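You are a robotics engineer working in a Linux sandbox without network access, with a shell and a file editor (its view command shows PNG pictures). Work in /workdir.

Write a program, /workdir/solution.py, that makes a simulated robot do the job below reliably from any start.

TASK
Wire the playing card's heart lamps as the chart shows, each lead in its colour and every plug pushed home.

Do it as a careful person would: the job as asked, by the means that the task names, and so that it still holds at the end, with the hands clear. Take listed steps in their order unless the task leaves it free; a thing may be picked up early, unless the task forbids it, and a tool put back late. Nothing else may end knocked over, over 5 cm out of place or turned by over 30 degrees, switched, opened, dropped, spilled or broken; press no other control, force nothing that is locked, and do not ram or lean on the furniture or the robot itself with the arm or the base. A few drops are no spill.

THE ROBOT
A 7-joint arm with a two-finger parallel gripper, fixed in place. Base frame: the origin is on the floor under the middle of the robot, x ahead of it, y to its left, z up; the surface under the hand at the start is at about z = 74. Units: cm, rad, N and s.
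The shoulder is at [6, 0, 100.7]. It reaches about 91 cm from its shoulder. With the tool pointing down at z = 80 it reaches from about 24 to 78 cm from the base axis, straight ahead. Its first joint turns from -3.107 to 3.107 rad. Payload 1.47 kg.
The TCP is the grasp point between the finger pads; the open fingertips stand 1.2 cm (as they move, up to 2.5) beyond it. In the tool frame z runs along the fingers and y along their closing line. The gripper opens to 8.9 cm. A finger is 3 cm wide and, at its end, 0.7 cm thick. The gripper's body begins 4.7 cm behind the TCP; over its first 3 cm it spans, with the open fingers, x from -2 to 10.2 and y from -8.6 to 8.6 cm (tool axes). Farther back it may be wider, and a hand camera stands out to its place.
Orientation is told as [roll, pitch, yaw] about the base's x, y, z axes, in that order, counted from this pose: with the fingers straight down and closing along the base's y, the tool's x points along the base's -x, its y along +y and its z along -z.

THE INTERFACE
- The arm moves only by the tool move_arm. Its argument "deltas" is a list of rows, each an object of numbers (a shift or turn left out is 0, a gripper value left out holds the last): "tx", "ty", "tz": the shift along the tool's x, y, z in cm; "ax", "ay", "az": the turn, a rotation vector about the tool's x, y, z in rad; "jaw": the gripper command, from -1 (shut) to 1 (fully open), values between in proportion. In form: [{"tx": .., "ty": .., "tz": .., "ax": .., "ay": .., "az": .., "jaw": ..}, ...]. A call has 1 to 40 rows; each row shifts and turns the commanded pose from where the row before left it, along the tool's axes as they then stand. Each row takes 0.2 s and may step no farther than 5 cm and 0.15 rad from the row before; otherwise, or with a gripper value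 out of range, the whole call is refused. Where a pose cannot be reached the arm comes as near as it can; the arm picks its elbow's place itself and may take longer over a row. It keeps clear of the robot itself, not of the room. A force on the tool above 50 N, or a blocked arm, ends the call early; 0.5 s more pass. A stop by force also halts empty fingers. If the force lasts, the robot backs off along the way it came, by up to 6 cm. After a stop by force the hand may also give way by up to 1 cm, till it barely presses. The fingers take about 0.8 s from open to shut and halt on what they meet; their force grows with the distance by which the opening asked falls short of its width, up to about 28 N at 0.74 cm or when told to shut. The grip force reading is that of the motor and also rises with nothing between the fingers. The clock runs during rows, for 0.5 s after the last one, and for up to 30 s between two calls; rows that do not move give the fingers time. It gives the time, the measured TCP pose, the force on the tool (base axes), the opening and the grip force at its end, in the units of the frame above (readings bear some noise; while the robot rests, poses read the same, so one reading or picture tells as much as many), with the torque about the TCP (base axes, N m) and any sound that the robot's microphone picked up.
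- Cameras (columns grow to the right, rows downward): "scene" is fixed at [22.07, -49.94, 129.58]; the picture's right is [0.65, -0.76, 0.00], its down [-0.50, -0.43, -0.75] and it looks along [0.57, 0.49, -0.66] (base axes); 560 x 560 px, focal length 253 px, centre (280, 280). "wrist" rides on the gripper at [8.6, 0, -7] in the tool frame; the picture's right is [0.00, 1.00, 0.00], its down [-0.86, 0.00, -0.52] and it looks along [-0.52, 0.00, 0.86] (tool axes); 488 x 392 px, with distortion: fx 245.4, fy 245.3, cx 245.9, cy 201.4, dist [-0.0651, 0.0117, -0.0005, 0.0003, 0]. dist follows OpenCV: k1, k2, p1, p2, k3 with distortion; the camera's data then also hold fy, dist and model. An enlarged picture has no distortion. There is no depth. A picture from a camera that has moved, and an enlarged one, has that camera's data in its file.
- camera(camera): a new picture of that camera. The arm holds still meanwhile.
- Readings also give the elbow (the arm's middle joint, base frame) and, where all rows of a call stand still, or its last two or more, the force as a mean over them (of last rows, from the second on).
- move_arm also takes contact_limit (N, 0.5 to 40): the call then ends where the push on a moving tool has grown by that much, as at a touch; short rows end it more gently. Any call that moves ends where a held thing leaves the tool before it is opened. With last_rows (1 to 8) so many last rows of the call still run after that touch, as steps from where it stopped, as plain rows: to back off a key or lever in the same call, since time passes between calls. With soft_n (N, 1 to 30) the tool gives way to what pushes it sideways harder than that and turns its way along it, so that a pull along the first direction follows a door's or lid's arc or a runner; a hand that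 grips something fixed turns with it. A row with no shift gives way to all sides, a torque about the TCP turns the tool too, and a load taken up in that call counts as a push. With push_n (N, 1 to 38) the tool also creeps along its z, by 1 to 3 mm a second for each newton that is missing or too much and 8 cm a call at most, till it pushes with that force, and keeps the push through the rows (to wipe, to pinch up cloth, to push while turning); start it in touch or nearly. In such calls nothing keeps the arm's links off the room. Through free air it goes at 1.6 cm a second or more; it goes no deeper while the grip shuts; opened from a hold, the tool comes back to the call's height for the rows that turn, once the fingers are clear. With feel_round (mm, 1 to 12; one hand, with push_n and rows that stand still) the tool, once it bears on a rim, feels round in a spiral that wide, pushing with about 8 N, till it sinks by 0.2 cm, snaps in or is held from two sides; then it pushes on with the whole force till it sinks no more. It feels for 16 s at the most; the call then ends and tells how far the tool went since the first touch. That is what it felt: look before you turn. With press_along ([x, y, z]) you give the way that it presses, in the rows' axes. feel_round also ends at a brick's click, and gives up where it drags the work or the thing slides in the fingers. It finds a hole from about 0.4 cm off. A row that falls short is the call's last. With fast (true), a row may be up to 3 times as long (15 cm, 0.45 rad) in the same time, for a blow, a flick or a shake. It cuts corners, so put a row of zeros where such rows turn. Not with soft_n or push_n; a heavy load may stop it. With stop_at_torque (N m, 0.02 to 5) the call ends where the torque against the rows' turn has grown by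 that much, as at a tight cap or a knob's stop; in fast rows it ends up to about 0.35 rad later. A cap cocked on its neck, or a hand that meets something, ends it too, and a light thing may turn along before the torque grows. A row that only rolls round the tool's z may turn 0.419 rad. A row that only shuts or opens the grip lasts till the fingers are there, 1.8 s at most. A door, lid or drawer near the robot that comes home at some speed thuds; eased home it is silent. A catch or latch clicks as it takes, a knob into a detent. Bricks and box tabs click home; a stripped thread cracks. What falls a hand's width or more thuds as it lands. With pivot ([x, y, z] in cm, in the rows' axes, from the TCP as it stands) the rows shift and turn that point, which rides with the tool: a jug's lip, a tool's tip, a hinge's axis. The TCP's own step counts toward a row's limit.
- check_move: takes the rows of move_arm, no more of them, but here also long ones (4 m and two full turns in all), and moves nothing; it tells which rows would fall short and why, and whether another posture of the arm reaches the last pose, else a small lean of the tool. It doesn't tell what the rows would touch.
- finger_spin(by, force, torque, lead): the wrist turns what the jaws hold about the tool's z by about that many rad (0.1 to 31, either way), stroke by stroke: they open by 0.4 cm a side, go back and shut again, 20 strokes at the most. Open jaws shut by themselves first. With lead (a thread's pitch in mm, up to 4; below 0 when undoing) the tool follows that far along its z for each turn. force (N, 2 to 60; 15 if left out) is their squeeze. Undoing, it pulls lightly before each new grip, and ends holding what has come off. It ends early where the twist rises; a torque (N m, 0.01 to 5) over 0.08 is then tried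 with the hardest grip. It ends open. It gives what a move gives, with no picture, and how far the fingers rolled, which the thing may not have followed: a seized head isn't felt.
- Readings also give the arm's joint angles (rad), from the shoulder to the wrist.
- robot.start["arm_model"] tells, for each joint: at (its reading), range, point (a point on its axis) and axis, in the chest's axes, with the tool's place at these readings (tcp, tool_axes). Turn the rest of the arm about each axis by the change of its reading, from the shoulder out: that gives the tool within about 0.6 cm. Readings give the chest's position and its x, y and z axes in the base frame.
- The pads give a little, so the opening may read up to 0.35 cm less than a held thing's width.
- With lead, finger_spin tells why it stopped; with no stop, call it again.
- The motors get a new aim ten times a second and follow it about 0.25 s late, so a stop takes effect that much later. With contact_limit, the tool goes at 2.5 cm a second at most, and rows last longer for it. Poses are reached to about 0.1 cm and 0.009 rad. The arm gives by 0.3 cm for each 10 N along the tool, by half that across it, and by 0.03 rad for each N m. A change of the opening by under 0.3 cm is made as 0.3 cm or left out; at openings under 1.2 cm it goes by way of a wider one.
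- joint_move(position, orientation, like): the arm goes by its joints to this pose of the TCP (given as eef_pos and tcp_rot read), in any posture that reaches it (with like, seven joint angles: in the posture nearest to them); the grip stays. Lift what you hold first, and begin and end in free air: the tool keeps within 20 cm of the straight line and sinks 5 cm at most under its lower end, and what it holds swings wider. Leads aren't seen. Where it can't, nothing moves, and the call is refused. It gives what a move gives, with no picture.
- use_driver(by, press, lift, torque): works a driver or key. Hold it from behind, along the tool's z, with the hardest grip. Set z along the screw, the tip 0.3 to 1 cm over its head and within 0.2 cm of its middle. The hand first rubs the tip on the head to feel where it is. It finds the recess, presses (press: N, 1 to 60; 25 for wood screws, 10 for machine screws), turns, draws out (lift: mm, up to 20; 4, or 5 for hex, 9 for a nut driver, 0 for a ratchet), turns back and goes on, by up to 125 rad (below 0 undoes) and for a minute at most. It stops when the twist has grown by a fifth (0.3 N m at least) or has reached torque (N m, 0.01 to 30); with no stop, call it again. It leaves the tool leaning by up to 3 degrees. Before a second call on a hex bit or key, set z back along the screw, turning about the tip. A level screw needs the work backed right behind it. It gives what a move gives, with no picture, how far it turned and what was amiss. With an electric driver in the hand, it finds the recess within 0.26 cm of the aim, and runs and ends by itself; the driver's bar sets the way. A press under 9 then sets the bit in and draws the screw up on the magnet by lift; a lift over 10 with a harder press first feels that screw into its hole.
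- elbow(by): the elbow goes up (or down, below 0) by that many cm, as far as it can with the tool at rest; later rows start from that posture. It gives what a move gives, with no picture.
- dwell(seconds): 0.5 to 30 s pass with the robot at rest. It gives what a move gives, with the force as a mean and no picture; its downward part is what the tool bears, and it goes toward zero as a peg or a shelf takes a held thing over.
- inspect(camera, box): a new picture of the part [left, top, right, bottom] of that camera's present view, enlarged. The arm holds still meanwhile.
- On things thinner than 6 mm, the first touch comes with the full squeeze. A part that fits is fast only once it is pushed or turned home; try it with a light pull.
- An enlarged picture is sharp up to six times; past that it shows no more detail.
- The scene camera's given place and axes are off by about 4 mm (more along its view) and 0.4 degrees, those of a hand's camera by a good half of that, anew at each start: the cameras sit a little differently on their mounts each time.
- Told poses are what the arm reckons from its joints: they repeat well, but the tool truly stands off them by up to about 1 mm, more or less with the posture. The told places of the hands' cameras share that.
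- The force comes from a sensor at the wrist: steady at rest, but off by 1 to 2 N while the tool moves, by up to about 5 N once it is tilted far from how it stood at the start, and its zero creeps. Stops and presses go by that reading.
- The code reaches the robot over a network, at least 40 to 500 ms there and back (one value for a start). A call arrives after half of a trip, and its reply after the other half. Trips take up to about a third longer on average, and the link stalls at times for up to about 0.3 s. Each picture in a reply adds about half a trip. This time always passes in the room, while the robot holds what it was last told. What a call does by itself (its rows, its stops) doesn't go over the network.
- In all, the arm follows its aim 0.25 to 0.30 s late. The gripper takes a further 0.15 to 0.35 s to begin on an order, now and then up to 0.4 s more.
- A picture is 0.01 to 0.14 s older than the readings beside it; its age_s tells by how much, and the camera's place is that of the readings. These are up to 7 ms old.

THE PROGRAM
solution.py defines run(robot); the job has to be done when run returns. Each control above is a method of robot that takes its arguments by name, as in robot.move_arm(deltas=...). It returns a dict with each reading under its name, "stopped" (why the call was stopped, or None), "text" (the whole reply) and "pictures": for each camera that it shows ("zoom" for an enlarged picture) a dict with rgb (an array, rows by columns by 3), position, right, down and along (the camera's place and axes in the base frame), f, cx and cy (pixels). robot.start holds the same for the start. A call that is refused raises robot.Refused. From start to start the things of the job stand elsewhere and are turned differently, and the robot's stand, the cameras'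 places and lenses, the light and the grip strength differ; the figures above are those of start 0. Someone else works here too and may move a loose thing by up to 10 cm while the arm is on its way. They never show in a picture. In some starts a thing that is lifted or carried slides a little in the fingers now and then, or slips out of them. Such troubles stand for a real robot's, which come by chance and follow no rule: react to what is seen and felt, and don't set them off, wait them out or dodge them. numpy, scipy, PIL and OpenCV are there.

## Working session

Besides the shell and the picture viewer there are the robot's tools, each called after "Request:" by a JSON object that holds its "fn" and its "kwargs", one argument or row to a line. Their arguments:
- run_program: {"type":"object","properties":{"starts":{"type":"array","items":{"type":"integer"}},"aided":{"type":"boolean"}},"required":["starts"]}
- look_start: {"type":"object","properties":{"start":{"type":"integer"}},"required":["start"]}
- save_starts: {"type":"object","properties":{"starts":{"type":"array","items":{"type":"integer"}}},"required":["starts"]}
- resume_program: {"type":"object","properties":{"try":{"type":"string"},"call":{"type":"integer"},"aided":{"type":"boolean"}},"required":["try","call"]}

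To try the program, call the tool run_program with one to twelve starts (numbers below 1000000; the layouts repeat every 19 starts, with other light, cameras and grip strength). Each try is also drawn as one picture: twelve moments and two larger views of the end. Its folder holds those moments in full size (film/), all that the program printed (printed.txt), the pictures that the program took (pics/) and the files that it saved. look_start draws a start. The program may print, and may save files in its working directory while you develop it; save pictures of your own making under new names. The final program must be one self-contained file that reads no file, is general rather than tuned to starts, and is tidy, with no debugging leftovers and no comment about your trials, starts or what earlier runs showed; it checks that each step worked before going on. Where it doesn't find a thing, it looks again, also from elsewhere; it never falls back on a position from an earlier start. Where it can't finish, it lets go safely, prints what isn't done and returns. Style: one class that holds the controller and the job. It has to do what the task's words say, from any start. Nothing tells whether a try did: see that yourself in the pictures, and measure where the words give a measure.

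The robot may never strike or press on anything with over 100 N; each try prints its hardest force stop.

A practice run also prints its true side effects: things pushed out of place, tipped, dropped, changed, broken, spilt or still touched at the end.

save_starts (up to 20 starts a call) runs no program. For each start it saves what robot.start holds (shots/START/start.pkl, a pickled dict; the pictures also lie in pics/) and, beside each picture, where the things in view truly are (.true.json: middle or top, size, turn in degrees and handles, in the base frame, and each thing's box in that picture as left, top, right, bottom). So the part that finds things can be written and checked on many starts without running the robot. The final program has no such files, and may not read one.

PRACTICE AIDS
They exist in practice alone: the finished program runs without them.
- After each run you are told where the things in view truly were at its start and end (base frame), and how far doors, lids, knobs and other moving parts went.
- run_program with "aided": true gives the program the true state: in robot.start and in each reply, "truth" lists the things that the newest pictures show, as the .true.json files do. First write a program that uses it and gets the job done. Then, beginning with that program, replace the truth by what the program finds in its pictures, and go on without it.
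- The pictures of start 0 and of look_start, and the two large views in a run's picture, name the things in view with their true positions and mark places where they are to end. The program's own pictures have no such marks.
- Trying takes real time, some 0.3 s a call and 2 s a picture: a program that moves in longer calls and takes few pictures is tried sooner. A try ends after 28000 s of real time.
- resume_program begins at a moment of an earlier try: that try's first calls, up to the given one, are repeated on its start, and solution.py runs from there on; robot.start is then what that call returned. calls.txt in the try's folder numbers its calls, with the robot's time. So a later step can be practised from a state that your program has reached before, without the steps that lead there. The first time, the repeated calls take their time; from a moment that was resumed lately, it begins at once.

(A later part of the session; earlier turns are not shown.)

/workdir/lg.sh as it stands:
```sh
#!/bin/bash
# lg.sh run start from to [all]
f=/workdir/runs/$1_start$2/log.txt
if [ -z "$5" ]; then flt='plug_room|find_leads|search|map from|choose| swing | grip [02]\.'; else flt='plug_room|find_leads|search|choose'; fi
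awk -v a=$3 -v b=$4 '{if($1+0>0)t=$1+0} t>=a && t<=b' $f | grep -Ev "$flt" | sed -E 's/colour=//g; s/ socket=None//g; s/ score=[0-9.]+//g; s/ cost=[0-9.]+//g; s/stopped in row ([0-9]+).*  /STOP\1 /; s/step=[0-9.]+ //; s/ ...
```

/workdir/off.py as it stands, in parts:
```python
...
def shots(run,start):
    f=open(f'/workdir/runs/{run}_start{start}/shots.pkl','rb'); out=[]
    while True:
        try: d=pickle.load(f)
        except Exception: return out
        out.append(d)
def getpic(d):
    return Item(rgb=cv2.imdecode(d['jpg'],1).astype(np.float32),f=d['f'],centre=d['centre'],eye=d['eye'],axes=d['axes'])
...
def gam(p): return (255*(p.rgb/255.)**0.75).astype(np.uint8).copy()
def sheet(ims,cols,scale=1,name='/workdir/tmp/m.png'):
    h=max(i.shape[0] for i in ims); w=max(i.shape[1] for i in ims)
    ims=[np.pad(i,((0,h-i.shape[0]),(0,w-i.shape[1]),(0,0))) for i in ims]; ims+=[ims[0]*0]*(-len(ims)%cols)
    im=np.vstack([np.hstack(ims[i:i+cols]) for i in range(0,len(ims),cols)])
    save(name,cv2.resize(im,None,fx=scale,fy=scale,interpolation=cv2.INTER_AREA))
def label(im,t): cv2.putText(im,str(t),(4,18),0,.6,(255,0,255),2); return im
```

Request:
{"fn": "run_program", "kwargs": {
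  "starts": [0,1,2,3,4,5,6,7,8,9]
}}

```text
start 0: the program ran to its end; ended at 1083 s after 618 calls; force stops 0; side effects: none; picture: runs/019_start0/film.png
truly, at the start (base frame, cm): red lead middle [64.6, 31.9, 74.2]; red plug middle [76.5, 29.9, 74.6], turned -110.0 degrees; red plug middle [75.0, 25.7, 74.6], turned -110.0 degrees; blue lead middle [69.3, -31.5, 74.5]; blue plug middle [80.9, -35.1, 74.6], turned -119.0 degrees; blue plug middle [78.8, -38.9, 74.6], turned -119.0 degrees; green lead middle [50.8, -34.2, 74.3]; green plug middle [63.2, -33.7, 74.6], turned -102.0 degrees; green plug middle [62.4, -38.2, 74.6], turned -98.0 degrees; green lead middle [63.2, -39.9, 74.2]; green plug middle [74.1, -45.5, 74.6], turned -127.0 degrees; green plug middle [71.5, -49.0, 74.6], turned -127.0 degrees; green lead middle [52.3, 17.3, 74.2]; green plug middle [64.1, 19.5, 74.6], turned -82.0 degrees; green plug middle [64.7, 15.2, 74.6], turned -82.0 degrees; green lead middle [66.6, 42.3, 74.2]
truly, at the end (base frame, cm): red lead middle [55.1, 2.5, 76.4]; red plug middle [70.2, -3.4, 76.0], turned -91.0 degrees; red plug middle [54.7, -2.8, 76.0], turned -90.0 degrees; blue lead middle [54.5, -13.4, 76.2]; blue plug middle [55.0, -11.7, 76.0], turned -90.0 degrees; blue plug middle [70.4, -7.0, 76.0], turned -90.0 degrees; green lead middle [59.5, -14.2, 77.4]; green plug middle [70.4, -19.7, 76.0], turned -90.0 degrees; green plug middle [70.4, -10.6, 76.0], turned -90.0 degrees; green lead middle [54.3, -24.6, 78.4]; green plug middle [55.0, -19.7, 76.0], turned -90.0 degrees; green plug middle [70.5, -23.3, 76.0], turned -90.0 degrees; green lead middle [47.0, -6.9, 74.7]; green plug middle [54.9, 9.3, 76.0], turned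 -90.0 degrees; green plug middle [55.0, -23.3, 76.0], turned -90.0 degrees; green lead middle [54.4, 12.8, 75.6]
green lead: 2 OUT to 3 IN
green lead: 3 OUT to 4 IN
green lead: 2 IN to 1 OUT
red lead: battery to controller POWER
blue lead: button to controller BUTTON
green lead: 1 IN to controller OUT

start 1: the program ran to its end; ended at 1268 s after 737 calls; force stops 0; side effects: none; picture: runs/019_start1/film.png
truly, at the start (base frame, cm): red lead middle [46.4, 28.2, 74.2]; red plug middle [58.3, 30.0, 74.6], turned -92.0 degrees; red plug middle [58.2, 25.6, 74.6], turned -92.0 degrees; blue lead middle [70.3, -28.2, 74.2]; blue plug middle [82.0, -23.9, 74.6], turned -91.0 degrees; blue plug middle [81.9, -28.2, 74.6], turned -91.0 degrees; green lead middle [52.6, -38.5, 74.2]; green plug middle [63.9, -33.6, 74.6], turned -77.0 degrees; green plug middle [64.9, -37.9, 74.6], turned -77.0 degrees; green lead middle [61.6, -56.1, 74.2]; green plug middle [70.9, -48.8, 74.6], turned -53.0 degrees; green plug middle [73.5, -52.3, 74.6], turned -53.0 degrees; green lead middle [54.2, 24.7, 74.3]; green plug middle [65.4, 24.6, 74.6], turned -84.0 degrees; green plug middle [65.9, 20.2, 74.6], turned -84.0 degrees; green lead middle [69.1, 25.0, 74.3]
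truly, at the end (base frame, cm): red lead middle [54.8, 7.2, 76.4]; red plug middle [70.2, 1.6, 76.0], turned -90.0 degrees; red plug middle [54.6, 2.2, 76.0], turned -90.0 degrees; blue lead middle [56.2, -10.3, 76.7]; blue plug middle [54.9, -6.7, 76.0], turned -90.0 degrees; blue plug middle [70.3, -2.0, 76.0], turned -90.0 degrees; green lead middle [54.7, -22.0, 75.6]; green plug middle [55.0, -14.7, 76.0], turned -90.0 degrees; green plug middle [70.4, -18.3, 76.0], turned -90.0 degrees; green lead middle [59.5, -10.7, 77.8]; green plug middle [70.4, -14.7, 76.0], turned -90.0 degrees; green plug middle [70.4, -5.6, 76.0], turned -90.0 degrees; green lead middle [55.1, 19.1, 75.0]; green plug middle [70.4, 14.3, 76.0], turned -90.0 degrees; green plug middle [54.9, 10.7, 76.0], turned -90.0 degrees; green lead middle [49.8, -2.1, 75.0]
green lead: 2 OUT to 3 IN
green lead: 3 OUT to 4 IN
green lead: 2 IN to 1 OUT
red lead: battery to controller POWER
controller BUTTON: the plug is not where it was
controller BUTTON: the plug is not where it was
controller BUTTON: the plug is not where it was
blue lead: button to controller BUTTON
green lead: 1 IN to controller OUT

start 2: the program ran to its end; ended at 1335 s after 795 calls; force stops 0; side effects: none; picture: runs/019_start2/film.png
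truly, at the start (base frame, cm): red lead middle [56.4, 42.5, 74.2]; red plug middle [68.3, 40.5, 74.6], turned -110.0 degrees; red plug middle [66.8, 36.3, 74.6], turned -110.0 degrees; blue lead middle [54.4, -24.2, 74.2]; blue plug middle [66.1, -20.5, 74.6], turned -83.0 degrees; blue plug middle [66.7, -24.9, 74.6], turned -83.0 degrees; green lead middle [70.2, -42.5, 74.2]; green lead middle [60.0, -31.7, 74.2]; green lead middle [51.1, 31.1, 74.2]; green plug middle [63.4, 31.1, 74.6], turned -100.0 degrees; green plug middle [62.6, 26.8, 74.6], turned -100.0 degrees; green lead middle [71.6, 30.1, 74.2]; green plug middle [80.8, 38.0, 74.6], turned -59.0 degrees; green plug middle [83.0, 34.2, 74.6], turned -59.0 degrees
truly, at the end (base frame, cm): red lead middle [54.3, 11.6, 76.2]; red plug middle [70.2, 6.6, 76.0], turned -90.0 degrees; red plug middle [54.7, 7.2, 76.0], turned -90.0 degrees; blue lead middle [56.9, -6.0, 76.5]; blue plug middle [55.0, -1.7, 76.0], turned -90.0 degrees; blue plug middle [70.4, 3.0, 76.0], turned -89.0 degrees; green lead middle [60.0, -3.8, 78.0]; green plug middle [70.4, -9.7, 76.0], turned -90.0 degrees; green plug middle [70.4, -0.6, 76.0], turned -89.0 degrees; green lead middle [52.8, -12.8, 76.1]; green plug middle [55.0, -9.7, 76.0], turned -90.0 degrees; green plug middle [70.5, -13.3, 76.0], turned -90.0 degrees; green lead middle [47.1, 3.1, 74.7]; green plug middle [54.9, 19.3, 76.0], turned -90.0 degrees; green plug middle [55.1, -13.3, 76.0], turned -91.0 degrees; green lead middle [53.6, 22.2, 75.6]
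green lead: 2 OUT to 3 IN
3 OUT: the plug slipped out
green lead: 3 OUT to 4 IN
green lead: 2 IN to 1 OUT
red lead: battery to controller POWER
blue lead: button to controller BUTTON
1 IN: a pose is out of reach
1 IN: a pose is out of reach
1 IN: a pose is out of reach
1 IN: a pose is out of reach
1 IN: the fingers landed on something
green lead: 1 IN to controller OUT

start 3: the program ran to its end; ended at 1097 s after 631 calls; force stops 0; side effects: none; picture: runs/019_start3/film.png
truly, at the start (base frame, cm): red lead middle [66.8, 24.6, 74.2]; red plug middle [78.0, 25.1, 74.6], turned -83.0 degrees; red plug middle [78.6, 20.8, 74.6], turned -83.0 degrees; blue lead middle [70.8, -35.4, 74.2]; blue plug middle [82.9, -32.9, 74.6], turned -89.0 degrees; blue plug middle [83.0, -37.3, 74.6], turned -89.0 degrees; green lead middle [52.3, -37.1, 74.2]; green plug middle [63.6, -41.8, 74.6], turned -123.0 degrees; green plug middle [61.2, -45.5, 74.6], turned -123.0 degrees; green lead middle [61.5, -54.5, 74.2]; green plug middle [73.8, -53.6, 74.6], turned -75.0 degrees; green lead middle [47.7, 19.7, 74.2]; green plug middle [59.3, 23.5, 74.6], turned -82.0 degrees; green plug middle [60.0, 19.2, 74.6], turned -82.0 degrees; green lead middle [55.5, 44.3, 74.2]; green plug middle [67.8, 43.5, 74.6], turned -104.0 degrees
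truly, at the end (base frame, cm): red lead middle [55.5, 2.9, 76.5]; red plug middle [70.1, -3.4, 76.0], turned -89.0 degrees; red plug middle [54.7, -2.8, 76.0], turned -90.0 degrees; blue lead middle [54.8, -13.6, 76.3]; blue plug middle [54.9, -11.7, 76.0], turned -90.0 degrees; blue plug middle [70.4, -7.0, 76.0], turned -90.0 degrees; green lead middle [54.3, -26.6, 75.6]; green plug middle [55.0, -19.7, 76.0], turned -90.0 degrees; green plug middle [70.4, -23.3, 76.0], turned -90.0 degrees; green lead middle [59.4, -15.3, 77.4]; green plug middle [70.5, -19.7, 76.0], turned -90.0 degrees; green plug middle [70.4, -10.6, 76.0], turned -90.0 degrees; green lead middle [46.9, -6.9, 74.7]; green plug middle [54.9, 9.3, 76.0], turned -90.0 degrees; green plug middle [54.9, -23.3, 76.0], turned -90.0 degrees; green lead middle [54.4, 12.8, 75.6]
green lead: 2 OUT to 3 IN
green lead: 3 OUT to 4 IN
green lead: 2 IN to 1 OUT
red lead: battery to controller POWER
blue lead: button to controller BUTTON
green lead: 1 IN to controller OUT

start 4: the program ran to its end; ended at 1302 s after 733 calls; force stops 0; side effects: none; picture: runs/019_start4/film.png
truly, at the start (base frame, cm): red lead middle [45.2, 36.9, 74.2]; red plug middle [56.8, 40.3, 74.6], turned -84.0 degrees; red plug middle [57.3, 35.9, 74.6], turned -84.0 degrees; blue lead middle [54.6, -20.4, 74.2]; blue plug middle [67.2, -19.9, 74.6], turned -110.0 degrees; green lead middle [69.5, -28.1, 74.3]; green plug middle [81.7, -27.1, 74.6], turned -93.0 degrees; green plug middle [81.5, -31.4, 74.6], turned -95.0 degrees; green lead middle [62.8, -31.3, 74.3]; green lead middle [60.7, 27.7, 74.2]; green plug middle [71.1, 33.2, 74.6], turned -62.0 degrees; green plug middle [73.2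, 29.3, 74.6], turned -62.0 degrees; green lead middle [52.7, 45.9, 74.2]; green plug middle [64.8, 47.7, 74.6], turned -92.0 degrees; green plug middle [64.7, 43.3, 74.6], turned -92.0 degrees
truly, at the end (base frame, cm): red lead middle [54.6, 11.7, 76.2]; red plug middle [70.3, 6.6, 76.0], turned -89.0 degrees; red plug middle [54.9, 7.2, 76.0], turned -90.0 degrees; blue lead middle [56.2, -5.0, 76.7]; blue plug middle [55.1, -1.7, 76.0], turned -90.0 degrees; blue plug middle [70.4, 3.0, 76.0], turned -90.0 degrees; green lead middle [52.9, -14.6, 75.7]; green plug middle [55.0, -9.7, 76.0], turned -90.0 degrees; green plug middle [70.4, -13.3, 76.0], turned -89.0 degrees; green lead middle [59.7, -5.5, 77.8]; green plug middle [70.6, -9.7, 76.0], turned -90.0 degrees; green plug middle [70.6, -0.6, 76.0], turned -90.0 degrees; green lead middle [47.2, 3.2, 74.6]; green plug middle [55.0, 19.3, 76.0], turned -90.0 degrees; green plug middle [55.0, -13.3, 76.0], turned -90.0 degrees; green lead middle [54.3, 22.7, 75.6]
2 OUT: the fingers did not close on a cable
2 OUT: the fingers did not close on a cable
green lead: 2 OUT to 3 IN
green lead: 3 OUT to 4 IN
green lead: 2 IN to 1 OUT
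red lead: battery to controller POWER
blue lead: button to controller BUTTON
green lead: 1 IN to controller OUT

start 5: the program ran to its end; ended at 1293 s after 887 calls; force stops 0; side effects: none; picture: runs/019_start5/film.png
truly, at the start (base frame, cm): red lead middle [60.0, 26.0, 74.2]; red plug middle [71.3, 30.1, 74.6], turned -80.0 degrees; red plug middle [72.1, 25.8, 74.6], turned -80.0 degrees; blue lead middle [52.6, -39.7, 74.2]; blue plug middle [64.0, -35.0, 74.6], turned -58.0 degrees; green lead middle [65.7, -41.0, 74.3]; green plug middle [77.1, -39.7, 74.6], turned -66.0 degrees; green lead middle [59.1, -47.3, 74.3]; green plug middle [70.8, -46.2, 74.6], turned -100.0 degrees; green plug middle [71.3, -51.1, 74.6], turned -97.0 degrees; green lead middle [56.6, 16.3, 74.2]; green plug middle [67.5, 20.1, 74.6], turned -67.0 degrees; green plug middle [69.2, 16.0, 74.6], turned -67.0 degrees; green lead middle [52.9, 35.6, 74.2]; green plug middle [65.0, 37.4, 74.6], turned -92.0 degrees; green plug middle [64.9, 33.0, 74.6], turned -92.0 degrees
truly, at the end (base frame, cm): red lead middle [55.3, 2.7, 76.5]; red plug middle [70.1, -3.4, 76.0], turned -90.0 degrees; red plug middle [54.7, -2.8, 76.0], turned -90.0 degrees; blue lead middle [49.9, -35.1, 74.2]; blue plug middle [61.6, -31.4, 74.6], turned -72.0 degrees; blue plug middle [61.4, -32.8, 74.6], turned -65.0 degrees; green lead middle [57.1, -16.4, 77.2]; green plug middle [54.9, -19.7, 76.0], turned -90.0 degrees; green plug middle [70.4, -23.3, 76.0], turned -90.0 degrees; green lead middle [33.6, -19.8, 74.2]; green plug middle [38.4, -1.7, 74.6], turned -49.0 degrees; green plug middle [41.4, -38.7, 74.6], turned -153.0 degrees; green lead middle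 [54.8, 13.4, 75.0]; green plug middle [70.5, 9.3, 76.0], turned -90.0 degrees; green plug middle [55.0, 5.7, 76.0], turned -90.0 degrees; green lead middle [47.1, -6.9, 74.6]
green lead: 2 OUT to 3 IN
green lead: 3 OUT to 4 IN
green lead: 2 IN to 1 OUT
red lead: battery to controller POWER
button: no blue plug was found
button: no blue plug was found
button: no blue plug was found
button: no blue plug was found
button: no blue plug was found
button: no blue plug was found
button: no blue plug was found
button: no blue plug was found
button: no blue plug was found
button: no blue plug was found
button: no blue plug was found
button: no blue plug was found
button: no blue plug was found
button: no blue plug was found
not done: the blue lead is not in button

start 6: the program ran to its end; ended at 1059 s after 620 calls; force stops 0; side effects: none; picture: runs/019_start6/film.png
truly, at the start (base frame, cm): red lead middle [68.9, 35.8, 74.2]; red plug middle [80.0, 40.6, 74.6], turned -77.0 degrees; red plug middle [80.9, 36.3, 74.6], turned -77.0 degrees; blue lead middle [72.2, -30.7, 74.2]; green lead middle [67.0, -40.4, 74.2]; green plug middle [77.1, -33.9, 74.6], turned -68.0 degrees; green plug middle [78.8, -37.9, 74.6], turned -68.0 degrees; green lead middle [48.0, -35.2, 74.2]; green plug middle [59.9, -38.2, 74.6], turned -115.0 degrees; green plug middle [58.1, -42.2, 74.6], turned -115.0 degrees; green lead middle [60.4, 35.2, 74.3]; green lead middle [50.9, 54.3, 74.2]; green plug middle [61.8, 48.6, 74.6], turned -128.0 degrees; green plug middle [59.2, 45.1, 74.6], turned -128.0 degrees
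truly, at the end (base frame, cm): red lead middle [55.0, 12.2, 76.4]; red plug middle [70.3, 6.6, 76.0], turned -90.0 degrees; red plug middle [54.8, 7.2, 76.0], turned -90.0 degrees; blue lead middle [54.9, -3.7, 76.3]; blue plug middle [55.0, -1.7, 76.0], turned -90.0 degrees; blue plug middle [70.4, 3.0, 76.0], turned -90.0 degrees; green lead middle [60.2, -6.3, 77.1]; green plug middle [70.5, -9.7, 76.0], turned -90.0 degrees; green plug middle [70.6, -0.6, 76.0], turned -90.0 degrees; green lead middle [54.3, -16.5, 75.6]; green plug middle [55.1, -9.7, 76.0], turned -90.0 degrees; green plug middle [70.5, -13.3, 76.0], turned -90.0 degrees; green lead middle [54.3, 22.6, 75.6]; green plug middle [70.5, 19.3, 76.0], turned -90.0 degrees; green plug middle [55.0, 15.7, 76.0], turned -90.0 degrees; green lead middle [47.0, 3.0, 74.7]
green lead: 2 OUT to 3 IN
green lead: 3 OUT to 4 IN
green lead: 2 IN to 1 OUT
red lead: battery to controller POWER
blue lead: button to controller BUTTON
green lead: 1 IN to controller OUT

start 7: the program ran to its end; ended at 507 s after 289 calls; force stops 0; side effects: none; picture: runs/019_start7/film.png
truly, at the start (base frame, cm): red lead middle [50.2, 25.6, 74.4]; red plug middle [60.8, 29.7, 74.6], turned -70.0 degrees; red plug middle [62.4, 25.5, 74.6], turned -70.0 degrees; blue lead middle [56.5, -22.4, 74.2]; blue plug middle [68.9, -21.0, 74.6], turned -101.0 degrees; green lead middle [66.3, -35.4, 74.2]; green lead middle [62.2, -51.6, 74.2]; green plug middle [71.9, -44.0, 74.6], turned -62.0 degrees; green plug middle [73.9, -47.8, 74.6], turned -62.0 degrees; green lead middle [61.1, 34.3, 74.2]; green plug middle [73.4, 35.5, 74.6], turned -95.0 degrees; green plug middle [73.0, 31.1, 74.6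], turned -95.0 degrees; green lead middle [59.2, 53.4, 74.2]; green plug middle [70.6, 48.7, 74.6], turned -122.0 degrees; green plug middle [68.3, 45.0, 74.6], turned -122.0 degrees
truly, at the end (base frame, cm): red lead middle [50.2, 25.5, 74.4]; red plug middle [60.8, 29.7, 74.6], turned -70.0 degrees; red plug middle [62.4, 25.5, 74.6], turned -70.0 degrees; blue lead middle [56.5, -22.4, 74.2]; green lead middle [66.3, -35.4, 74.2]; green lead middle [62.2, -51.6, 74.2]; green plug middle [71.9, -44.0, 74.6], turned -62.0 degrees; green plug middle [73.9, -47.8, 74.6], turned -62.0 degrees; green lead middle [47.8, 3.0, 74.7]; green plug middle [54.9, 19.3, 76.0], turned -90.0 degrees; green lead middle [59.2, 53.4, 74.2]; green plug middle [70.6, 48.7, 74.6], turned -122.0 degrees; green plug middle [68.3, 45.0, 74.6], turned -122.0 degrees
green lead: 2 OUT to 3 IN
3 OUT: a pose is out of reach
3 OUT: a pose is out of reach
3 OUT: a pose is out of reach
3 OUT: a pose is out of reach
3 OUT: a pose is out of reach
3 OUT: a pose is out of reach
3 OUT: a pose is out of reach
3 OUT: a pose is out of reach
3 OUT: a pose is out of reach
3 OUT: a pose is out of reach
3 OUT: a pose is out of reach
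3 OUT: a pose is out of reach
3 OUT: a pose is out of reach
3 OUT: a pose is out of reach
not done: the green lead is not in 3 OUT

start 8: the program ran to its end; ended at 1383 s after 768 calls; force stops 0; side effects: none; picture: runs/019_start8/film.png
truly, at the start (base frame, cm): red lead middle [70.1, 33.8, 74.2]; red plug middle [78.1, 42.9, 74.6], turned -52.0 degrees; red plug middle [80.8, 39.4, 74.6], turned -52.0 degrees; blue lead middle [52.2, -22.6, 74.2]; blue plug middle [64.0, -19.2, 74.6], turned -84.0 degrees; blue plug middle [64.4, -23.6, 74.6], turned -84.0 degrees; green lead middle [69.4, -28.7, 74.2]; green plug middle [81.8, -27.5, 74.6], turned -102.0 degrees; green lead middle [70.2, -36.4, 74.2]; green plug middle [81.5, -41.2, 74.6], turned -103.0 degrees; green lead middle [55.0, 26.5, 74.3]; green plug middle [65.6, 31.0, 74.6], turned -63.0 degrees; green plug middle [67.6, 27.1, 74.6], turned -63.0 degrees; green lead middle [49.1, 42.1, 74.2]; green plug middle [58.7, 49.7, 74.6], turned -62.0 degrees; green plug middle [60.8, 45.8, 74.6], turned -62.0 degrees
truly, at the end (base frame, cm): red lead middle [54.9, 12.4, 76.5]; red plug middle [70.1, 6.6, 76.0], turned -90.0 degrees; red plug middle [54.7, 7.2, 76.0], turned -90.0 degrees; blue lead middle [54.6, -3.8, 76.2]; blue plug middle [55.0, -1.7, 76.0], turned -90.0 degrees; blue plug middle [70.4, 3.0, 76.0], turned -90.0 degrees; green lead middle [53.0, -9.9, 76.8]; green plug middle [70.4, -13.3, 76.0], turned 90.0 degrees; green plug middle [54.9, -9.7, 76.0], turned -90.0 degrees; green lead middle [59.5, -5.4, 77.4]; green plug middle [70.4, -9.7, 76.0], turned -90.0 degrees; green plug middle [70.4, -0.6, 76.0], turned -90.0 degrees; green lead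 middle [47.1, 3.1, 74.7]; green plug middle [54.9, 19.3, 76.0], turned -90.0 degrees; green plug middle [54.9, -13.3, 76.0], turned -90.0 degrees; green lead middle [54.1, 22.6, 75.6]
green lead: 2 OUT to 3 IN
green lead: 3 OUT to 4 IN
green lead: 2 IN to 1 OUT
red lead: battery to controller POWER
controller BUTTON: the plug is not where it was
blue lead: button to controller BUTTON
green lead: 1 IN to controller OUT

start 9: the program ran to its end; ended at 1711 s after 857 calls; force stops 0; side effects: none; picture: runs/019_start9/film.png
truly, at the start (base frame, cm): red lead middle [53.3, 28.1, 74.3]; red plug middle [65.4, 31.4, 74.6], turned -84.0 degrees; red plug middle [64.5, 28.0, 74.6], turned -76.0 degrees; blue lead middle [61.0, -30.9, 74.2]; blue plug middle [73.6, -31.6, 74.6], turned -116.0 degrees; blue plug middle [71.6, -35.5, 74.6], turned -117.0 degrees; green lead middle [60.0, -39.6, 74.3]; green plug middle [73.0, -41.0, 74.6], turned -102.0 degrees; green plug middle [70.5, -42.7, 74.6], turned -94.0 degrees; green lead middle [63.3, -46.1, 74.3]; green plug middle [74.4, -50.5, 74.6], turned -123.0 degrees; green plug middle [72.7, -54.5, 74.6], turned -123.0 degrees; green lead middle [61.5, 22.6, 74.3]; green plug middle [73.6, 21.3, 74.6], turned -104.0 degrees; green lead middle [64.9, 42.2, 74.2]; green plug middle [77.2, 42.2, 74.6], turned -100.0 degrees
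truly, at the end (base frame, cm): red lead middle [55.6, 3.3, 76.3]; red plug middle [70.3, -3.4, 76.0], turned -90.0 degrees; red plug middle [54.7, -2.8, 76.0], turned -90.0 degrees; blue lead middle [56.2, -14.5, 76.6]; blue plug middle [54.9, -11.7, 76.0], turned -90.0 degrees; blue plug middle [70.4, -7.0, 76.0], turned -90.0 degrees; green lead middle [59.7, -13.8, 77.6]; green plug middle [70.5, -19.7, 76.0], turned -90.0 degrees; green plug middle [70.5, -10.6, 76.0], turned -90.0 degrees; green lead middle [54.0, -26.3, 75.6]; green plug middle [54.9, -19.7, 76.0], turned -90.0 degrees; green plug middle [70.4, -23.3, 76.0], turned -90.0 degrees; green lead middle [47.1, -6.8, 74.6]; green plug middle [55.0, 9.3, 76.0], turned -90.0 degrees; green plug middle [55.0, -23.3, 76.0], turned -90.0 degrees; green lead middle [54.4, 12.8, 75.6]
green lead: 2 OUT to 3 IN
green lead: 3 OUT to 4 IN
green lead: 2 IN to 1 OUT
controller POWER: the plug sits askew in the fingers
red lead: battery to controller POWER
controller BUTTON: the plug is not where it was
blue lead: button to controller BUTTON
green lead: 1 IN to controller OUT
```

View /workdir/runs/019_start0/film.png

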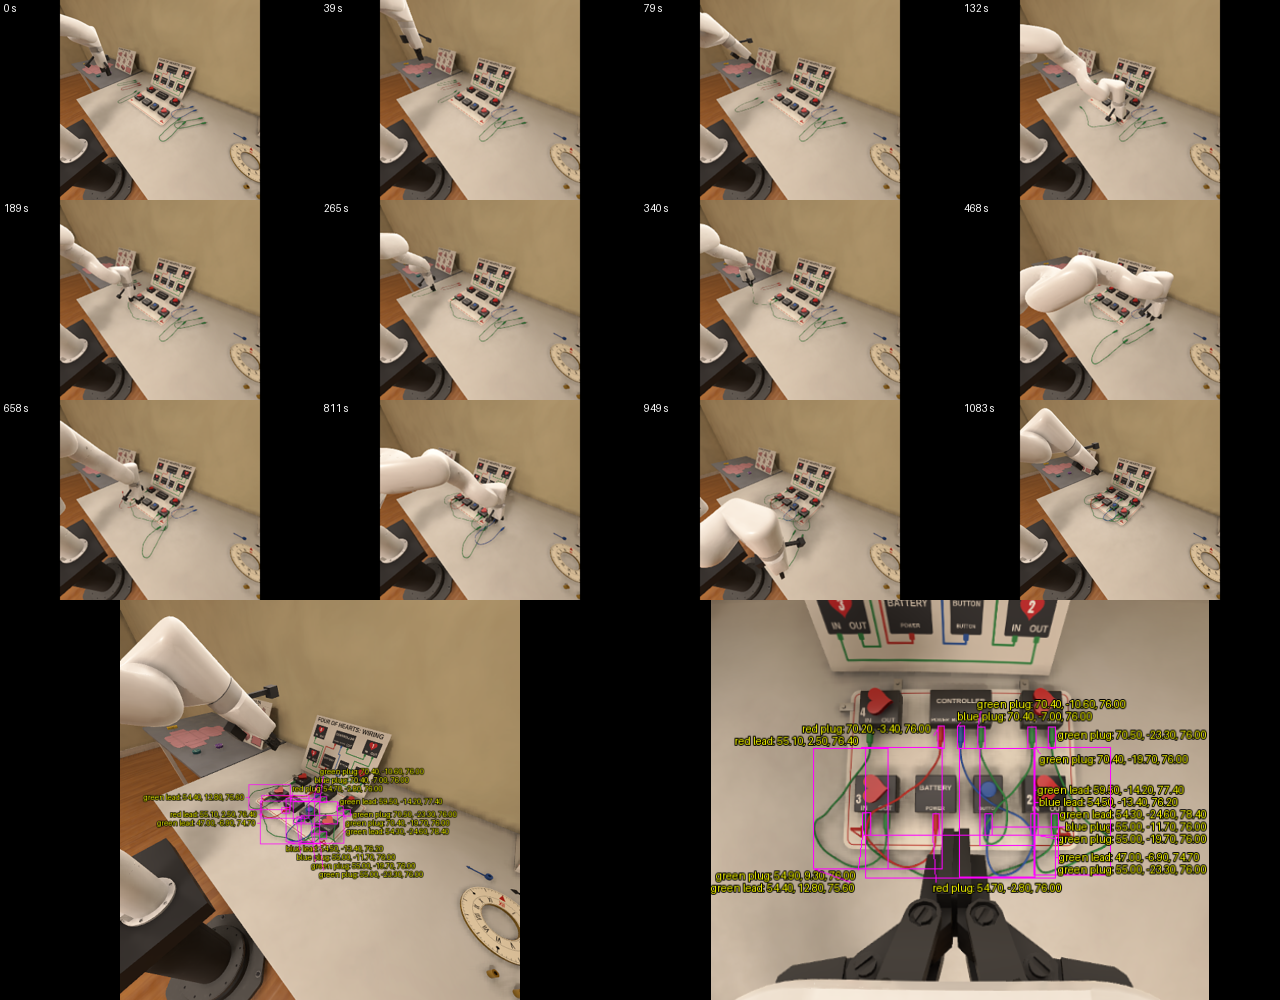

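```bash
cd /workdir; ls runs/019_start0 runs/019_start0/film; for s in 0 1 2 3 4 5 6 7 8 9; do tail -1 runs/019_start$s/log.txt; done; cat runs/019_start0/printed.txt | tail -20
```

```text
runs/019_start0:
calls.txt
film
film.png
log.txt
pics
printed.txt
shots.pkl
solution.py

runs/019_start0/film:
00_0s.png
01_39s.png
02_79s.png
03_132s.png
04_189s.png
05_265s.png
06_340s.png
07_468s.png
08_658s.png
09_811s.png
10_949s.png
11_1083s.png
real 2704 s
real 3151 s
real 3265 s
real 2601 s
real 3168 s
real 3134 s
real 2566 s
real 1078 s
real 3368 s
real 4235 s
green lead: 2 OUT to 3 IN
green lead: 3 OUT to 4 IN
green lead: 2 IN to 1 OUT
red lead: battery to controller POWER
blue lead: button to controller BUTTON
green lead: 1 IN to controller OUT
```

```bash
cd /workdir && python3 - <<'E'
from off import *
S=shots('019','0'); print(len(S))
n=len(S)
sheet([label(gam(getpic(S[i])),str(i)) for i in range(n-4,n)],2,1.0)
from PIL import Image
print(Image.open('tmp/m.png').size)
E
cat off.py
```

```text
187
(976, 784)
import pickle,numpy as np,cv2,glob,time,sys
from types import SimpleNamespace as Item
src=''.join(open(f).read() for f in sorted(glob.glob('/workdir/src/*.py')))
exec(src)
class Fake:
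    class Refused(Exception): pass
    def __init__(s,i=0): s.start=pickle.load(open(f'/workdir/shots/{i}/start.pkl','rb'))
def conv(p): return Item(rgb=p['rgb'].astype(np.float32),f=p['f'],centre=np.array([p['cx'],p['cy']]),eye=np.array(p['position']),axes=np.array([p['right'],p['down'],p['along']]))
def show(w,ends,pics=None,scale=1):
    m=w.map
    if pics is not None: im=np.clip(w.mosaic(pics,0.4)[1]/w.white*170,0,255).astype(np.uint8)
    else: im=(np.stack([m.cover[c] for c in('red','green','blue')],-1)*255).astype(np.uint8)
    im=np.ascontiguousarray(im[::-1,::-1]); H,W=im.shape[:2]
    def px(p): return (int(round(W-1-(p[1]-m.corner[1])/w.CELL)),int(round(H-1-(p[0]-m.corner[0])/w.CELL)))
    cols=[(255,255,0),(255,0,255),(0,255,255),(255,128,0)]; k=0; seen=[]
    for e in ends:
        cv2.arrowedLine(im,px(e.pos),px(e.pos+3.5*w.heading(e.yaw)),(255,255,255),1)
        cv2.putText(im,'%.2f'%getattr(e,'score',0),px(e.pos+5*w.heading(e.yaw)+[0,1.5,0]),0,.4,(255,255,255),1)
        if e.mate is not None and not any(e.mate is s for s in seen):
            seen.append(e); cv2.polylines(im,[np.array([px(p) for p in e.course])],False,cols[k%4],1)
            cv2.putText(im,'m%.0f L%.1f'%(e.margin,(len(e.course)-1)/2),px(e.course[len(e.course)//2]+[-2,4]),0,.4,cols[k%4],1); k+=1
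    return im
def save(n,im): cv2.imwrite(n,im[...,::-1])
def shots(run,start):
    f=open(f'/workdir/runs/{run}_start{start}/shots.pkl','rb'); out=[]
    while True:
        try: d=pickle.load(f)
        except Exception: return out
        out.append(d)
def getpic(d):
    return Item(rgb=cv2.imdecode(d['jpg'],1).astype(np.float32),f=d['f'],centre=d['centre'],eye=d['eye'],axes=d['axes'])
def state(d,start=0):
    w=CardWirer(Fake(start%19)); w.pos,w.rot,w.white,w.table,w.card,w.seated=d['pos'],d['rot'],d['white'],d['table'],d['card'],d['seated']
    w.held=Item(**d['held']) if d['held'] else None; w.opening=1.15; return w
def gam(p): return (255*(p.rgb/255.)**0.75).astype(np.uint8).copy()
def sheet(ims,cols,scale=1,name='/workdir/tmp/m.png'):
    h=max(i.shape[0] for i in ims); w=max(i.shape[1] for i in ims)
    ims=[np.pad(i,((0,h-i.shape[0]),(0,w-i.shape[1]),(0,0))) for i in ims]; ims+=[ims[0]*0]*(-len(ims)%cols)
    im=np.vstack([np.hstack(ims[i:i+cols]) for i in range(0,len(ims),cols)])
    save(name,cv2.resize(im,None,fx=scale,fy=scale,interpolation=cv2.INTER_AREA))
def label(im,t): cv2.putText(im,str(t),(4,18),0,.6,(255,0,255),2); return im
```

View /workdir/tmp/m.png

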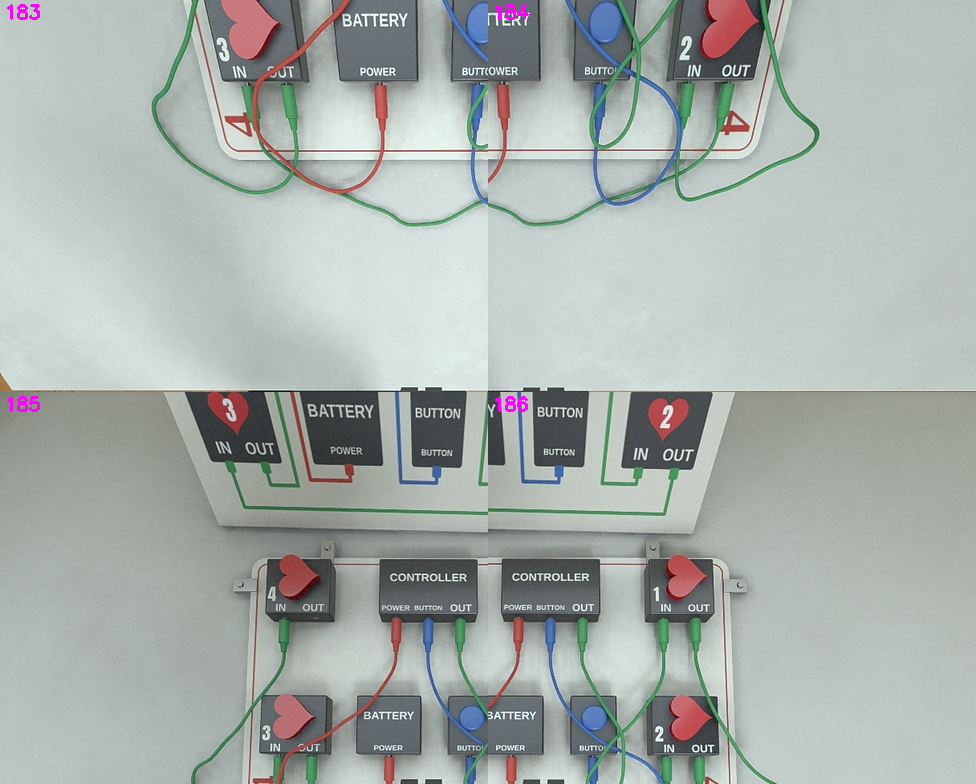

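```bash
cd /workdir && ./lg.sh 019 7 195 260 all | head -40; grep -n "choose" runs/019_start7/log.txt | sed -n 4,8p | cut -c1-260; echo; grep -n "out of reach" -B6 runs/019_start2/log.txt | grep -v plug_room | cut -c1-220 | head -30
```

```text
196 move [52.52,-13.05,78.33] <rot 0.00 0.00> limit=5 -> True @ [52.45,-12.96,78.41] F [0.0,-0.3,-0.2] o 1.16 j [-2.14,-2.74] #93
198 move [53.99,-13.01,78.36] <rot 0.00 0.01> limit=2.50 -> False @ [52.81,-13.04,78.38] F [-0.7,-0.6,-0.2] o 1.16 j [-2.15,-2.74] STOP5 #94
200 move [53.99,-13.01,78.36] <rot 0.00 0.01> limit=2.50 -> False @ [52.81,-13.04,78.37] F [-0.6,-0.4,-0.2] o 1.16 j [-2.14,-2.74] STOP2 #95
200 touch [1.0,0.0,0.0] 1.50 -> True @ [52.81,-13.04,78.37] F [-0.6,-0.4,-0.2] o 1.16 j [-2.14,-2.74] STOP2 #95
200 depth [56.48,-13.28,75.67] -> -0.40
201 move [51.72,-13.06,77.95] <rot 0.00 0.00> limit=5 -> True @ [51.76,-13.02,77.94] F [0.1,-0.4,-0.3] o 1.16 j [-2.13,-2.75] #96
201 find_ring <pic 31> [56.08,-13.28,75.99] green -> [56.08,-13.26,75.91]
201 find_socket -> [56.08,-13.26,75.91]
201 >push_home [56.08,-13.26,75.91] False
203 move [52.52,-13.03,77.92] <rot 0.00 0.00> limit=5 -> True @ [52.51,-13.04,77.87] F [0.0,-0.3,-0.2] o 1.16 j [-2.14,-2.74] #98
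206 move [53.42,-13.03,77.9] limit=6 -> True @ [53.24,-13.03,77.93] F [-4.7,-0.3,2.0] o 1.16 j [-2.15,-2.74] #99
209 press 18 -> None @ [54.28,-13.06,77.9] F [-17.2,0.6,6.2] o 1.16 j [-2.16,-2.74] SNAP #100
210 press 15 (0.00,0.00) -> None @ [54.28,-13.05,77.9] F [-15.2,0.1,5.0] o 1.16 j [-2.16,-2.74] #101
210 depth [56.08,-13.26,75.91] -> 1.42
212 press -4 (0.00,0.00,0.00,0.00,0.00,0.00,0.00) -> None @ [53.92,-13.05,77.85] F [5.8,-0.8,-4.8] o 1.16 j [-2.15,-2.74] #102
212 depth [56.08,-13.26,75.91] -> 1.09
214 press 3 (0.00,0.00,0.00,0.00) -> None @ [53.99,-13.05,77.87] F [-4.1,-0.6,-0.4] o 1.16 j [-2.15,-2.74] #103
214 push_home -> True
216 grip 2.20 -> None @ [53.99,-13.05,77.88] F [0.2,-0.4,-0.3] o 2.2 j [-2.15,-2.74] #104
218 move [53.99,-13.05,87.5] limit=None -> True @ [54.01,-13.1,87.57] F [0.2,-0.4,-0.1] o 2.2 j [-1.9,-2.88] #105
218 connect -> 8.66
218 >connect green 3 IN 2 OUT 8.66
220 grip 0 -> None @ [54.04,-13.01,87.58] F [0.2,-0.3,-0.3] o 0.0 j [-1.9,-2.88] #106
225 swing [45.4,8.66,111.97] <rot 3.14 -0.00> -> None @ [45.44,8.64,111.97] F [0.1,-0.3,-0.1] o 0.0 j [0.0,0.22] #107
228 swing [51.17,8.66,108.25] <rot 3.14 -0.63> -> None @ [51.13,8.66,108.25] F [0.7,-0.5,-1.5] o 0.0 j [0.02,0.37] #110
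 map from pics [32,33,34,35]
228 >drag {green pos=[40.9,23.55,74.37] yaw=1.57 mate=[55.12,-14.17,74.37] margin=42.79} 3 IN
228 plan_drag {green pos=[40.9,23.55,74.37] yaw=1.57 mate=[55.12,-14.17,74.37] margin=42.79} 3 IN -> ({point=[41.02,18.65,73.97] yaw=-1.47 lean=0 length=2.50},[0.47,-5.98
233 grip 1.90 -> None @ [51.15,8.63,108.27] F [0.8,-0.4,-1.2] o 1.88 j [0.02,0.37] #113
236 swing [41.02,18.65,86.51] <rot -1.47 -0.00> -> None @ [41.02,18.67,86.53] F [0.1,-0.3,0.1] o 1.88 j [-0.01,-1.18] #114
236 find_cable <pic 36> {point=[40.83,18.63,73.97] yaw=-1.52 lean=0 length=2.50} green -> None
241 move [40.83,18.63,78.01] <rot -1.52 -0.00> limit=5 -> True @ [40.92,18.66,78.1] F [0.1,-0.3,0.3] o 1.88 j [0,-1.13] #116
241 find_cable <pic 37> {point=[40.88,18.63,73.97] yaw=-1.52 lean=0 length=2.50} green -> None
243 move [40.88,18.63,77.61] <rot -1.52 -0.00> limit=5 -> True @ [40.88,18.64,77.61] F [0.0,-0.3,0.2] o 1.88 j [0,-1.13] #118
246 move [40.88,18.63,76.01] <rot -1.53 0.00> limit=2.50 -> False @ [40.89,18.64,76.52] F [0.0,-0.3,0.3] o 1.88 j [0,-1.13] STOP12 #119
246 touch [0,0,-1.0] 1.60 1.10 -> True @ [40.89,18.64,76.52] F [0.0,-0.3,0.3] o 1.88 j [0,-1.13] STOP12 #119
248 grip 0 -> None @ [40.88,18.64,76.52] F [0.0,-0.5,0.0] o 0.32 j [0,-1.13] #120
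250 move [40.89,18.64,78.12] limit=6 -> True @ [40.88,18.63,78.1] F [0.0,-0.5,-0.2] o 0.32 j [0,-1.13] #121
253 move [41.36,12.65,78.11] limit=6 -> True @ [41.3,12.59,78.03] F [0.1,0.0,-0.1] o 0.32 j [-0.06,-1.28] #122
253 >let_go
167:228     choose green 3 IN 2 OUT -> {colour=green pos=[40.9, 23.55, 74.37] yaw=1.571 score=0.947 socket=None mate=[55.12, -14.17, 74.37] margin=42.795}
195:269     choose green 3 IN 2 OUT -> {colour=green pos=[40.6, 18.54, 74.37] yaw=1.676 score=0.927 socket=None mate=[55.13, -14.26, 74.37] margin=42.084}
253:338     choose green 3 OUT None -> {colour=green pos=[68.3, 45.09, 74.37] yaw=-0.524 score=0.946 socket=None mate=[70.6, 48.79, 74.37] margin=40.900}
274:350     choose green 3 OUT None -> {colour=green pos=[68.4, 45.06, 74.37] yaw=-0.524 score=0.934 socket=None mate=[70.6, 48.86, 74.37] margin=41.140}
295:363     choose green 3 OUT None -> {colour=green pos=[68.2, 45.14, 74.37] yaw=-0.524 score=0.944 socket=None mate=[70.6, 48.84, 74.37] margin=40.887}

913-1000   search -> {colour=green pos=[78.4, -33.57, 74.37] yaw=0.628 score=0.969 socket=None mate=[81.0, -37.07, 74.37] margin=41.113}
916-1000   >drag {colour=green pos=[78.4, -33.57, 74.37] yaw=0.628 score=0.969 socket=None mate=[81.0, -37.07, 74.37] margin=41.113} 1 IN
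917-1000     plan_drag {colour=green pos=[78.4, -33.57, 74.37] yaw=0.628 score=0.969 socket=None mate=[81.0, -37.07, 74.37] margin=41.113} 1 IN -> ({point=[62.57, -45.81, 73.97] yaw=1.282 lean=0.150 length=17.500 cost=1.
918-1004     grip 1.900 -> None @ [51.19, -27.02, 108.28] F [-0.9, 0.8, -0.7] o 1.87 j [-0.04, -0.96]   #588
919:1004     !swing a pose is out of reach
920:1004   !drag a pose is out of reach
--
934-1011   search -> {colour=green pos=[78.5, -33.51, 74.37] yaw=0.628 score=0.966 socket=None mate=[81.2, -37.01, 74.37] margin=41.442}
937-1011   >drag {colour=green pos=[78.5, -33.51, 74.37] yaw=0.628 score=0.966 socket=None mate=[81.2, -37.01, 74.37] margin=41.442} 1 IN
938-1011     plan_drag {colour=green pos=[78.5, -33.51, 74.37] yaw=0.628 score=0.966 socket=None mate=[81.2, -37.01, 74.37] margin=41.442} 1 IN -> ({point=[62.63, -45.61, 73.97] yaw=1.128 lean=0.150 length=17.500 cost=1.
939-1014     grip 1.900 -> None @ [51.2, -33.58, 108.27] F [-1.0, 0.8, -0.4] o 1.87 j [-0.08, -1.08]   #597
940:1014     !swing a pose is out of reach
941:1014   !drag a pose is out of reach
--
954-1020     choose green 1 IN None -> {colour=green pos=[78.5, -33.61, 74.37] yaw=0.628 score=0.962 socket=None mate=[81.1, -37.11, 74.37] margin=41.372}
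955-1020   search -> {colour=green pos=[78.5, -33.61, 74.37] yaw=0.628 score=0.962 socket=None mate=[81.1, -37.11, 74.37] margin=41.372}
957-1020   >drag {colour=green pos=[78.5, -33.61, 74.37] yaw=0.628 score=0.962 socket=None mate=[81.1, -37.11, 74.37] margin=41.372} 1 IN
958-1020     plan_drag {colour=green pos=[78.5, -33.61, 74.37] yaw=0.628 score=0.962 socket=None mate=[81.1, -37.11, 74.37] margin=41.372} 1 IN -> ({point=[62.54, -45.72, 73.97] yaw=1.184 lean=0.150 length=17.500 cost=1.
959-1024     grip 1.900 -> None @ [51.22, -33.51, 108.34] F [-1.0, 0.7, -0.6] o 1.87 j [-0.09, -1.07]   #606
960:1024     !swing a pose is out of reach
961:1024   !drag a pose is out of reach
--
974-1030     choose green 1 IN None -> {colour=green pos=[78.4, -33.54, 74.37] yaw=0.628 score=0.970 socket=None mate=[80.9, -37.14, 74.37] margin=41.399}
975-1030   search -> {colour=green pos=[78.4, -33.54, 74.37] yaw=0.628 score=0.970 socket=None mate=[80.9, -37.14, 74.37] margin=41.399}
977-1030   >drag {colour=green pos=[78.4, -33.54, 74.37] yaw=0.628 score=0.970 socket=None mate=[80.9, -37.14, 74.37] margin=41.399} 1 IN
978-1030     plan_drag {colour=green pos=[78.4, -33.54, 74.37] yaw=0.628 score=0.970 socket=None mate=[80.9, -37.14, 74.37] margin=41.399} 1 IN -> ({point=[62.59, -45.68, 73.97] yaw=1.148 lean=0.150 length=17.500 cost=1.
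979-1033     grip 1.900 -> None @ [51.22, -33.61, 108.26] F [-1.0, 0.7, -0.3] o 1.87 j [-0.1, -1.08]   #615
980:1033     !swing a pose is out of reach
981:1033   !drag a pose is out of reach
```

```bash
cd /workdir && for s in 0 1 2 3 4 5 6 8 9; do echo "== $s"; grep -E '>(connect|drag|set_down|recover|push_home)|!' runs/019_start$s/log.txt | awk '{t=$1; $1=""; s=$0; gsub(/^ +/,"",s); split(s,a," "); if(a[1]==">connect") printf "\n%s %s %s %s:",t,a[2],a[3],a[4]; else if(a[1]~/^!/) printf " %s@%s",a[1],t; else printf " %s",substr(a[1],2,4)} END{print ""}' | tr '\n' '|' ; echo; done
```

```text
== 0
|35 green 2 OUT: drag push|146 green 3 IN: push|203 green 3 OUT: drag push|312 green 4 IN: push|378 green 2 IN: drag drag push|515 green 1 OUT: push|579 red battery None: drag push|683 red controller POWER: push|747 blue button None: drag push|849 blue controller BUTTON: push|916 green 1 IN: drag push|1009 green controller OUT: push|
== 1
|37 green 2 OUT: drag drag push|183 green 3 IN: push|242 green 3 OUT: drag drag push|372 green 4 IN: drag push|469 green 2 IN: push|535 green 1 OUT: push|599 red battery None: drag push|698 red controller POWER: push|768 blue button None: drag push|871 blue controller BUTTON: !pick@890 reco !pick@910 reco !pick@931 reco push|1001 green 1 IN: drag push push|1135 green controller OUT: push push push push|
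== 2
|34 green 2 OUT: drag push|140 green 3 IN: drag push|234 green 3 OUT: drag push !find_socket@333 !insert@333 reco drag push|428 green 4 IN: push|492 green 2 IN: drag drag push|624 green 1 OUT: push|691 red battery None: drag push|795 red controller POWER: push|860 blue button None: push|925 blue controller BUTTON: push|992 green 1 IN: drag !swing@1004 !drag@1004 reco drag !swing@1014 !drag@1014 reco drag !swing@1024 !drag@1024 reco drag !swing@1033 !drag@1033 reco drag !pick@1101 reco drag push push|1224 green controller OUT: push push push|
== 3
|36 green 2 OUT: drag push|140 green 3 IN: push|195 green 3 OUT: drag push|301 green 4 IN: push|369 green 2 IN: drag push|462 green 1 OUT: push|525 red battery None: drag push|626 red controller POWER: push|691 blue button None: drag drag push|829 blue controller BUTTON: push|898 green 1 IN: drag push|1004 green controller OUT: push push|
== 4
|37 green 2 OUT: drag !drag@61 reco drag !drag@88 reco drag push|200 green 3 IN: drag push|297 green 3 OUT: drag push|399 green 4 IN: push|472 green 2 IN: drag drag push|622 green 1 OUT: drag push|721 red battery None: push push|817 red controller POWER: push|885 blue button None: drag drag push|1019 blue controller BUTTON: push|1087 green 1 IN: drag push push|1224 green controller OUT: push|
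== 5
|35 green 2 OUT: push|115 green 3 IN: drag push|210 green 3 OUT: push|271 green 4 IN: push|329 green 2 IN: drag drag push|474 green 1 OUT: drag drag drag drag drag drag drag drag push push|852 red battery None: drag push|951 red controller POWER: push|1015 blue button None: !search@1034 reco !search@1054 reco !search@1074 reco !search@1093 reco !search@1112 reco !search@1131 reco !search@1149 reco !search@1170 reco !search@1190 reco !search@1210 reco !search@1230 reco !search@1252 reco !search@1271 reco !search@1291 reco !connect@1293|
== 6
|34 green 2 OUT: drag push|153 green 3 IN: push|209 green 3 OUT: drag push|300 green 4 IN: push|362 green 2 IN: drag push|457 green 1 OUT: push|520 red battery None: drag drag push|657 red controller POWER: push|720 blue button None: drag push|822 blue controller BUTTON: push|885 green 1 IN: drag push|988 green controller OUT: push|
== 8
|37 green 2 OUT: drag drag push|186 green 3 IN: push|247 green 3 OUT: drag push|352 green 4 IN: push push push|459 green 2 IN: drag drag push|608 green 1 OUT: drag push push|736 red battery None: drag push|848 red controller POWER: push|918 blue button None: drag push|1022 blue controller BUTTON: !pick@1043 reco push push push push|1175 green 1 IN: drag push|1285 green controller OUT: push push|
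== 9
|42 green 2 OUT: drag push|163 green 3 IN: drag push|279 green 3 OUT: drag push|401 green 4 IN: push|478 green 2 IN: drag drag push|637 green 1 OUT: push|714 red battery None: drag push push|856 red controller POWER: push push push !find_socket@1013 !insert@1013 reco set_ push push|1134 blue button None: drag push|1247 blue controller BUTTON: !pick@1269 reco push push push push|1410 green 1 IN: drag drag push|1560 green controller OUT: push push push push|
```

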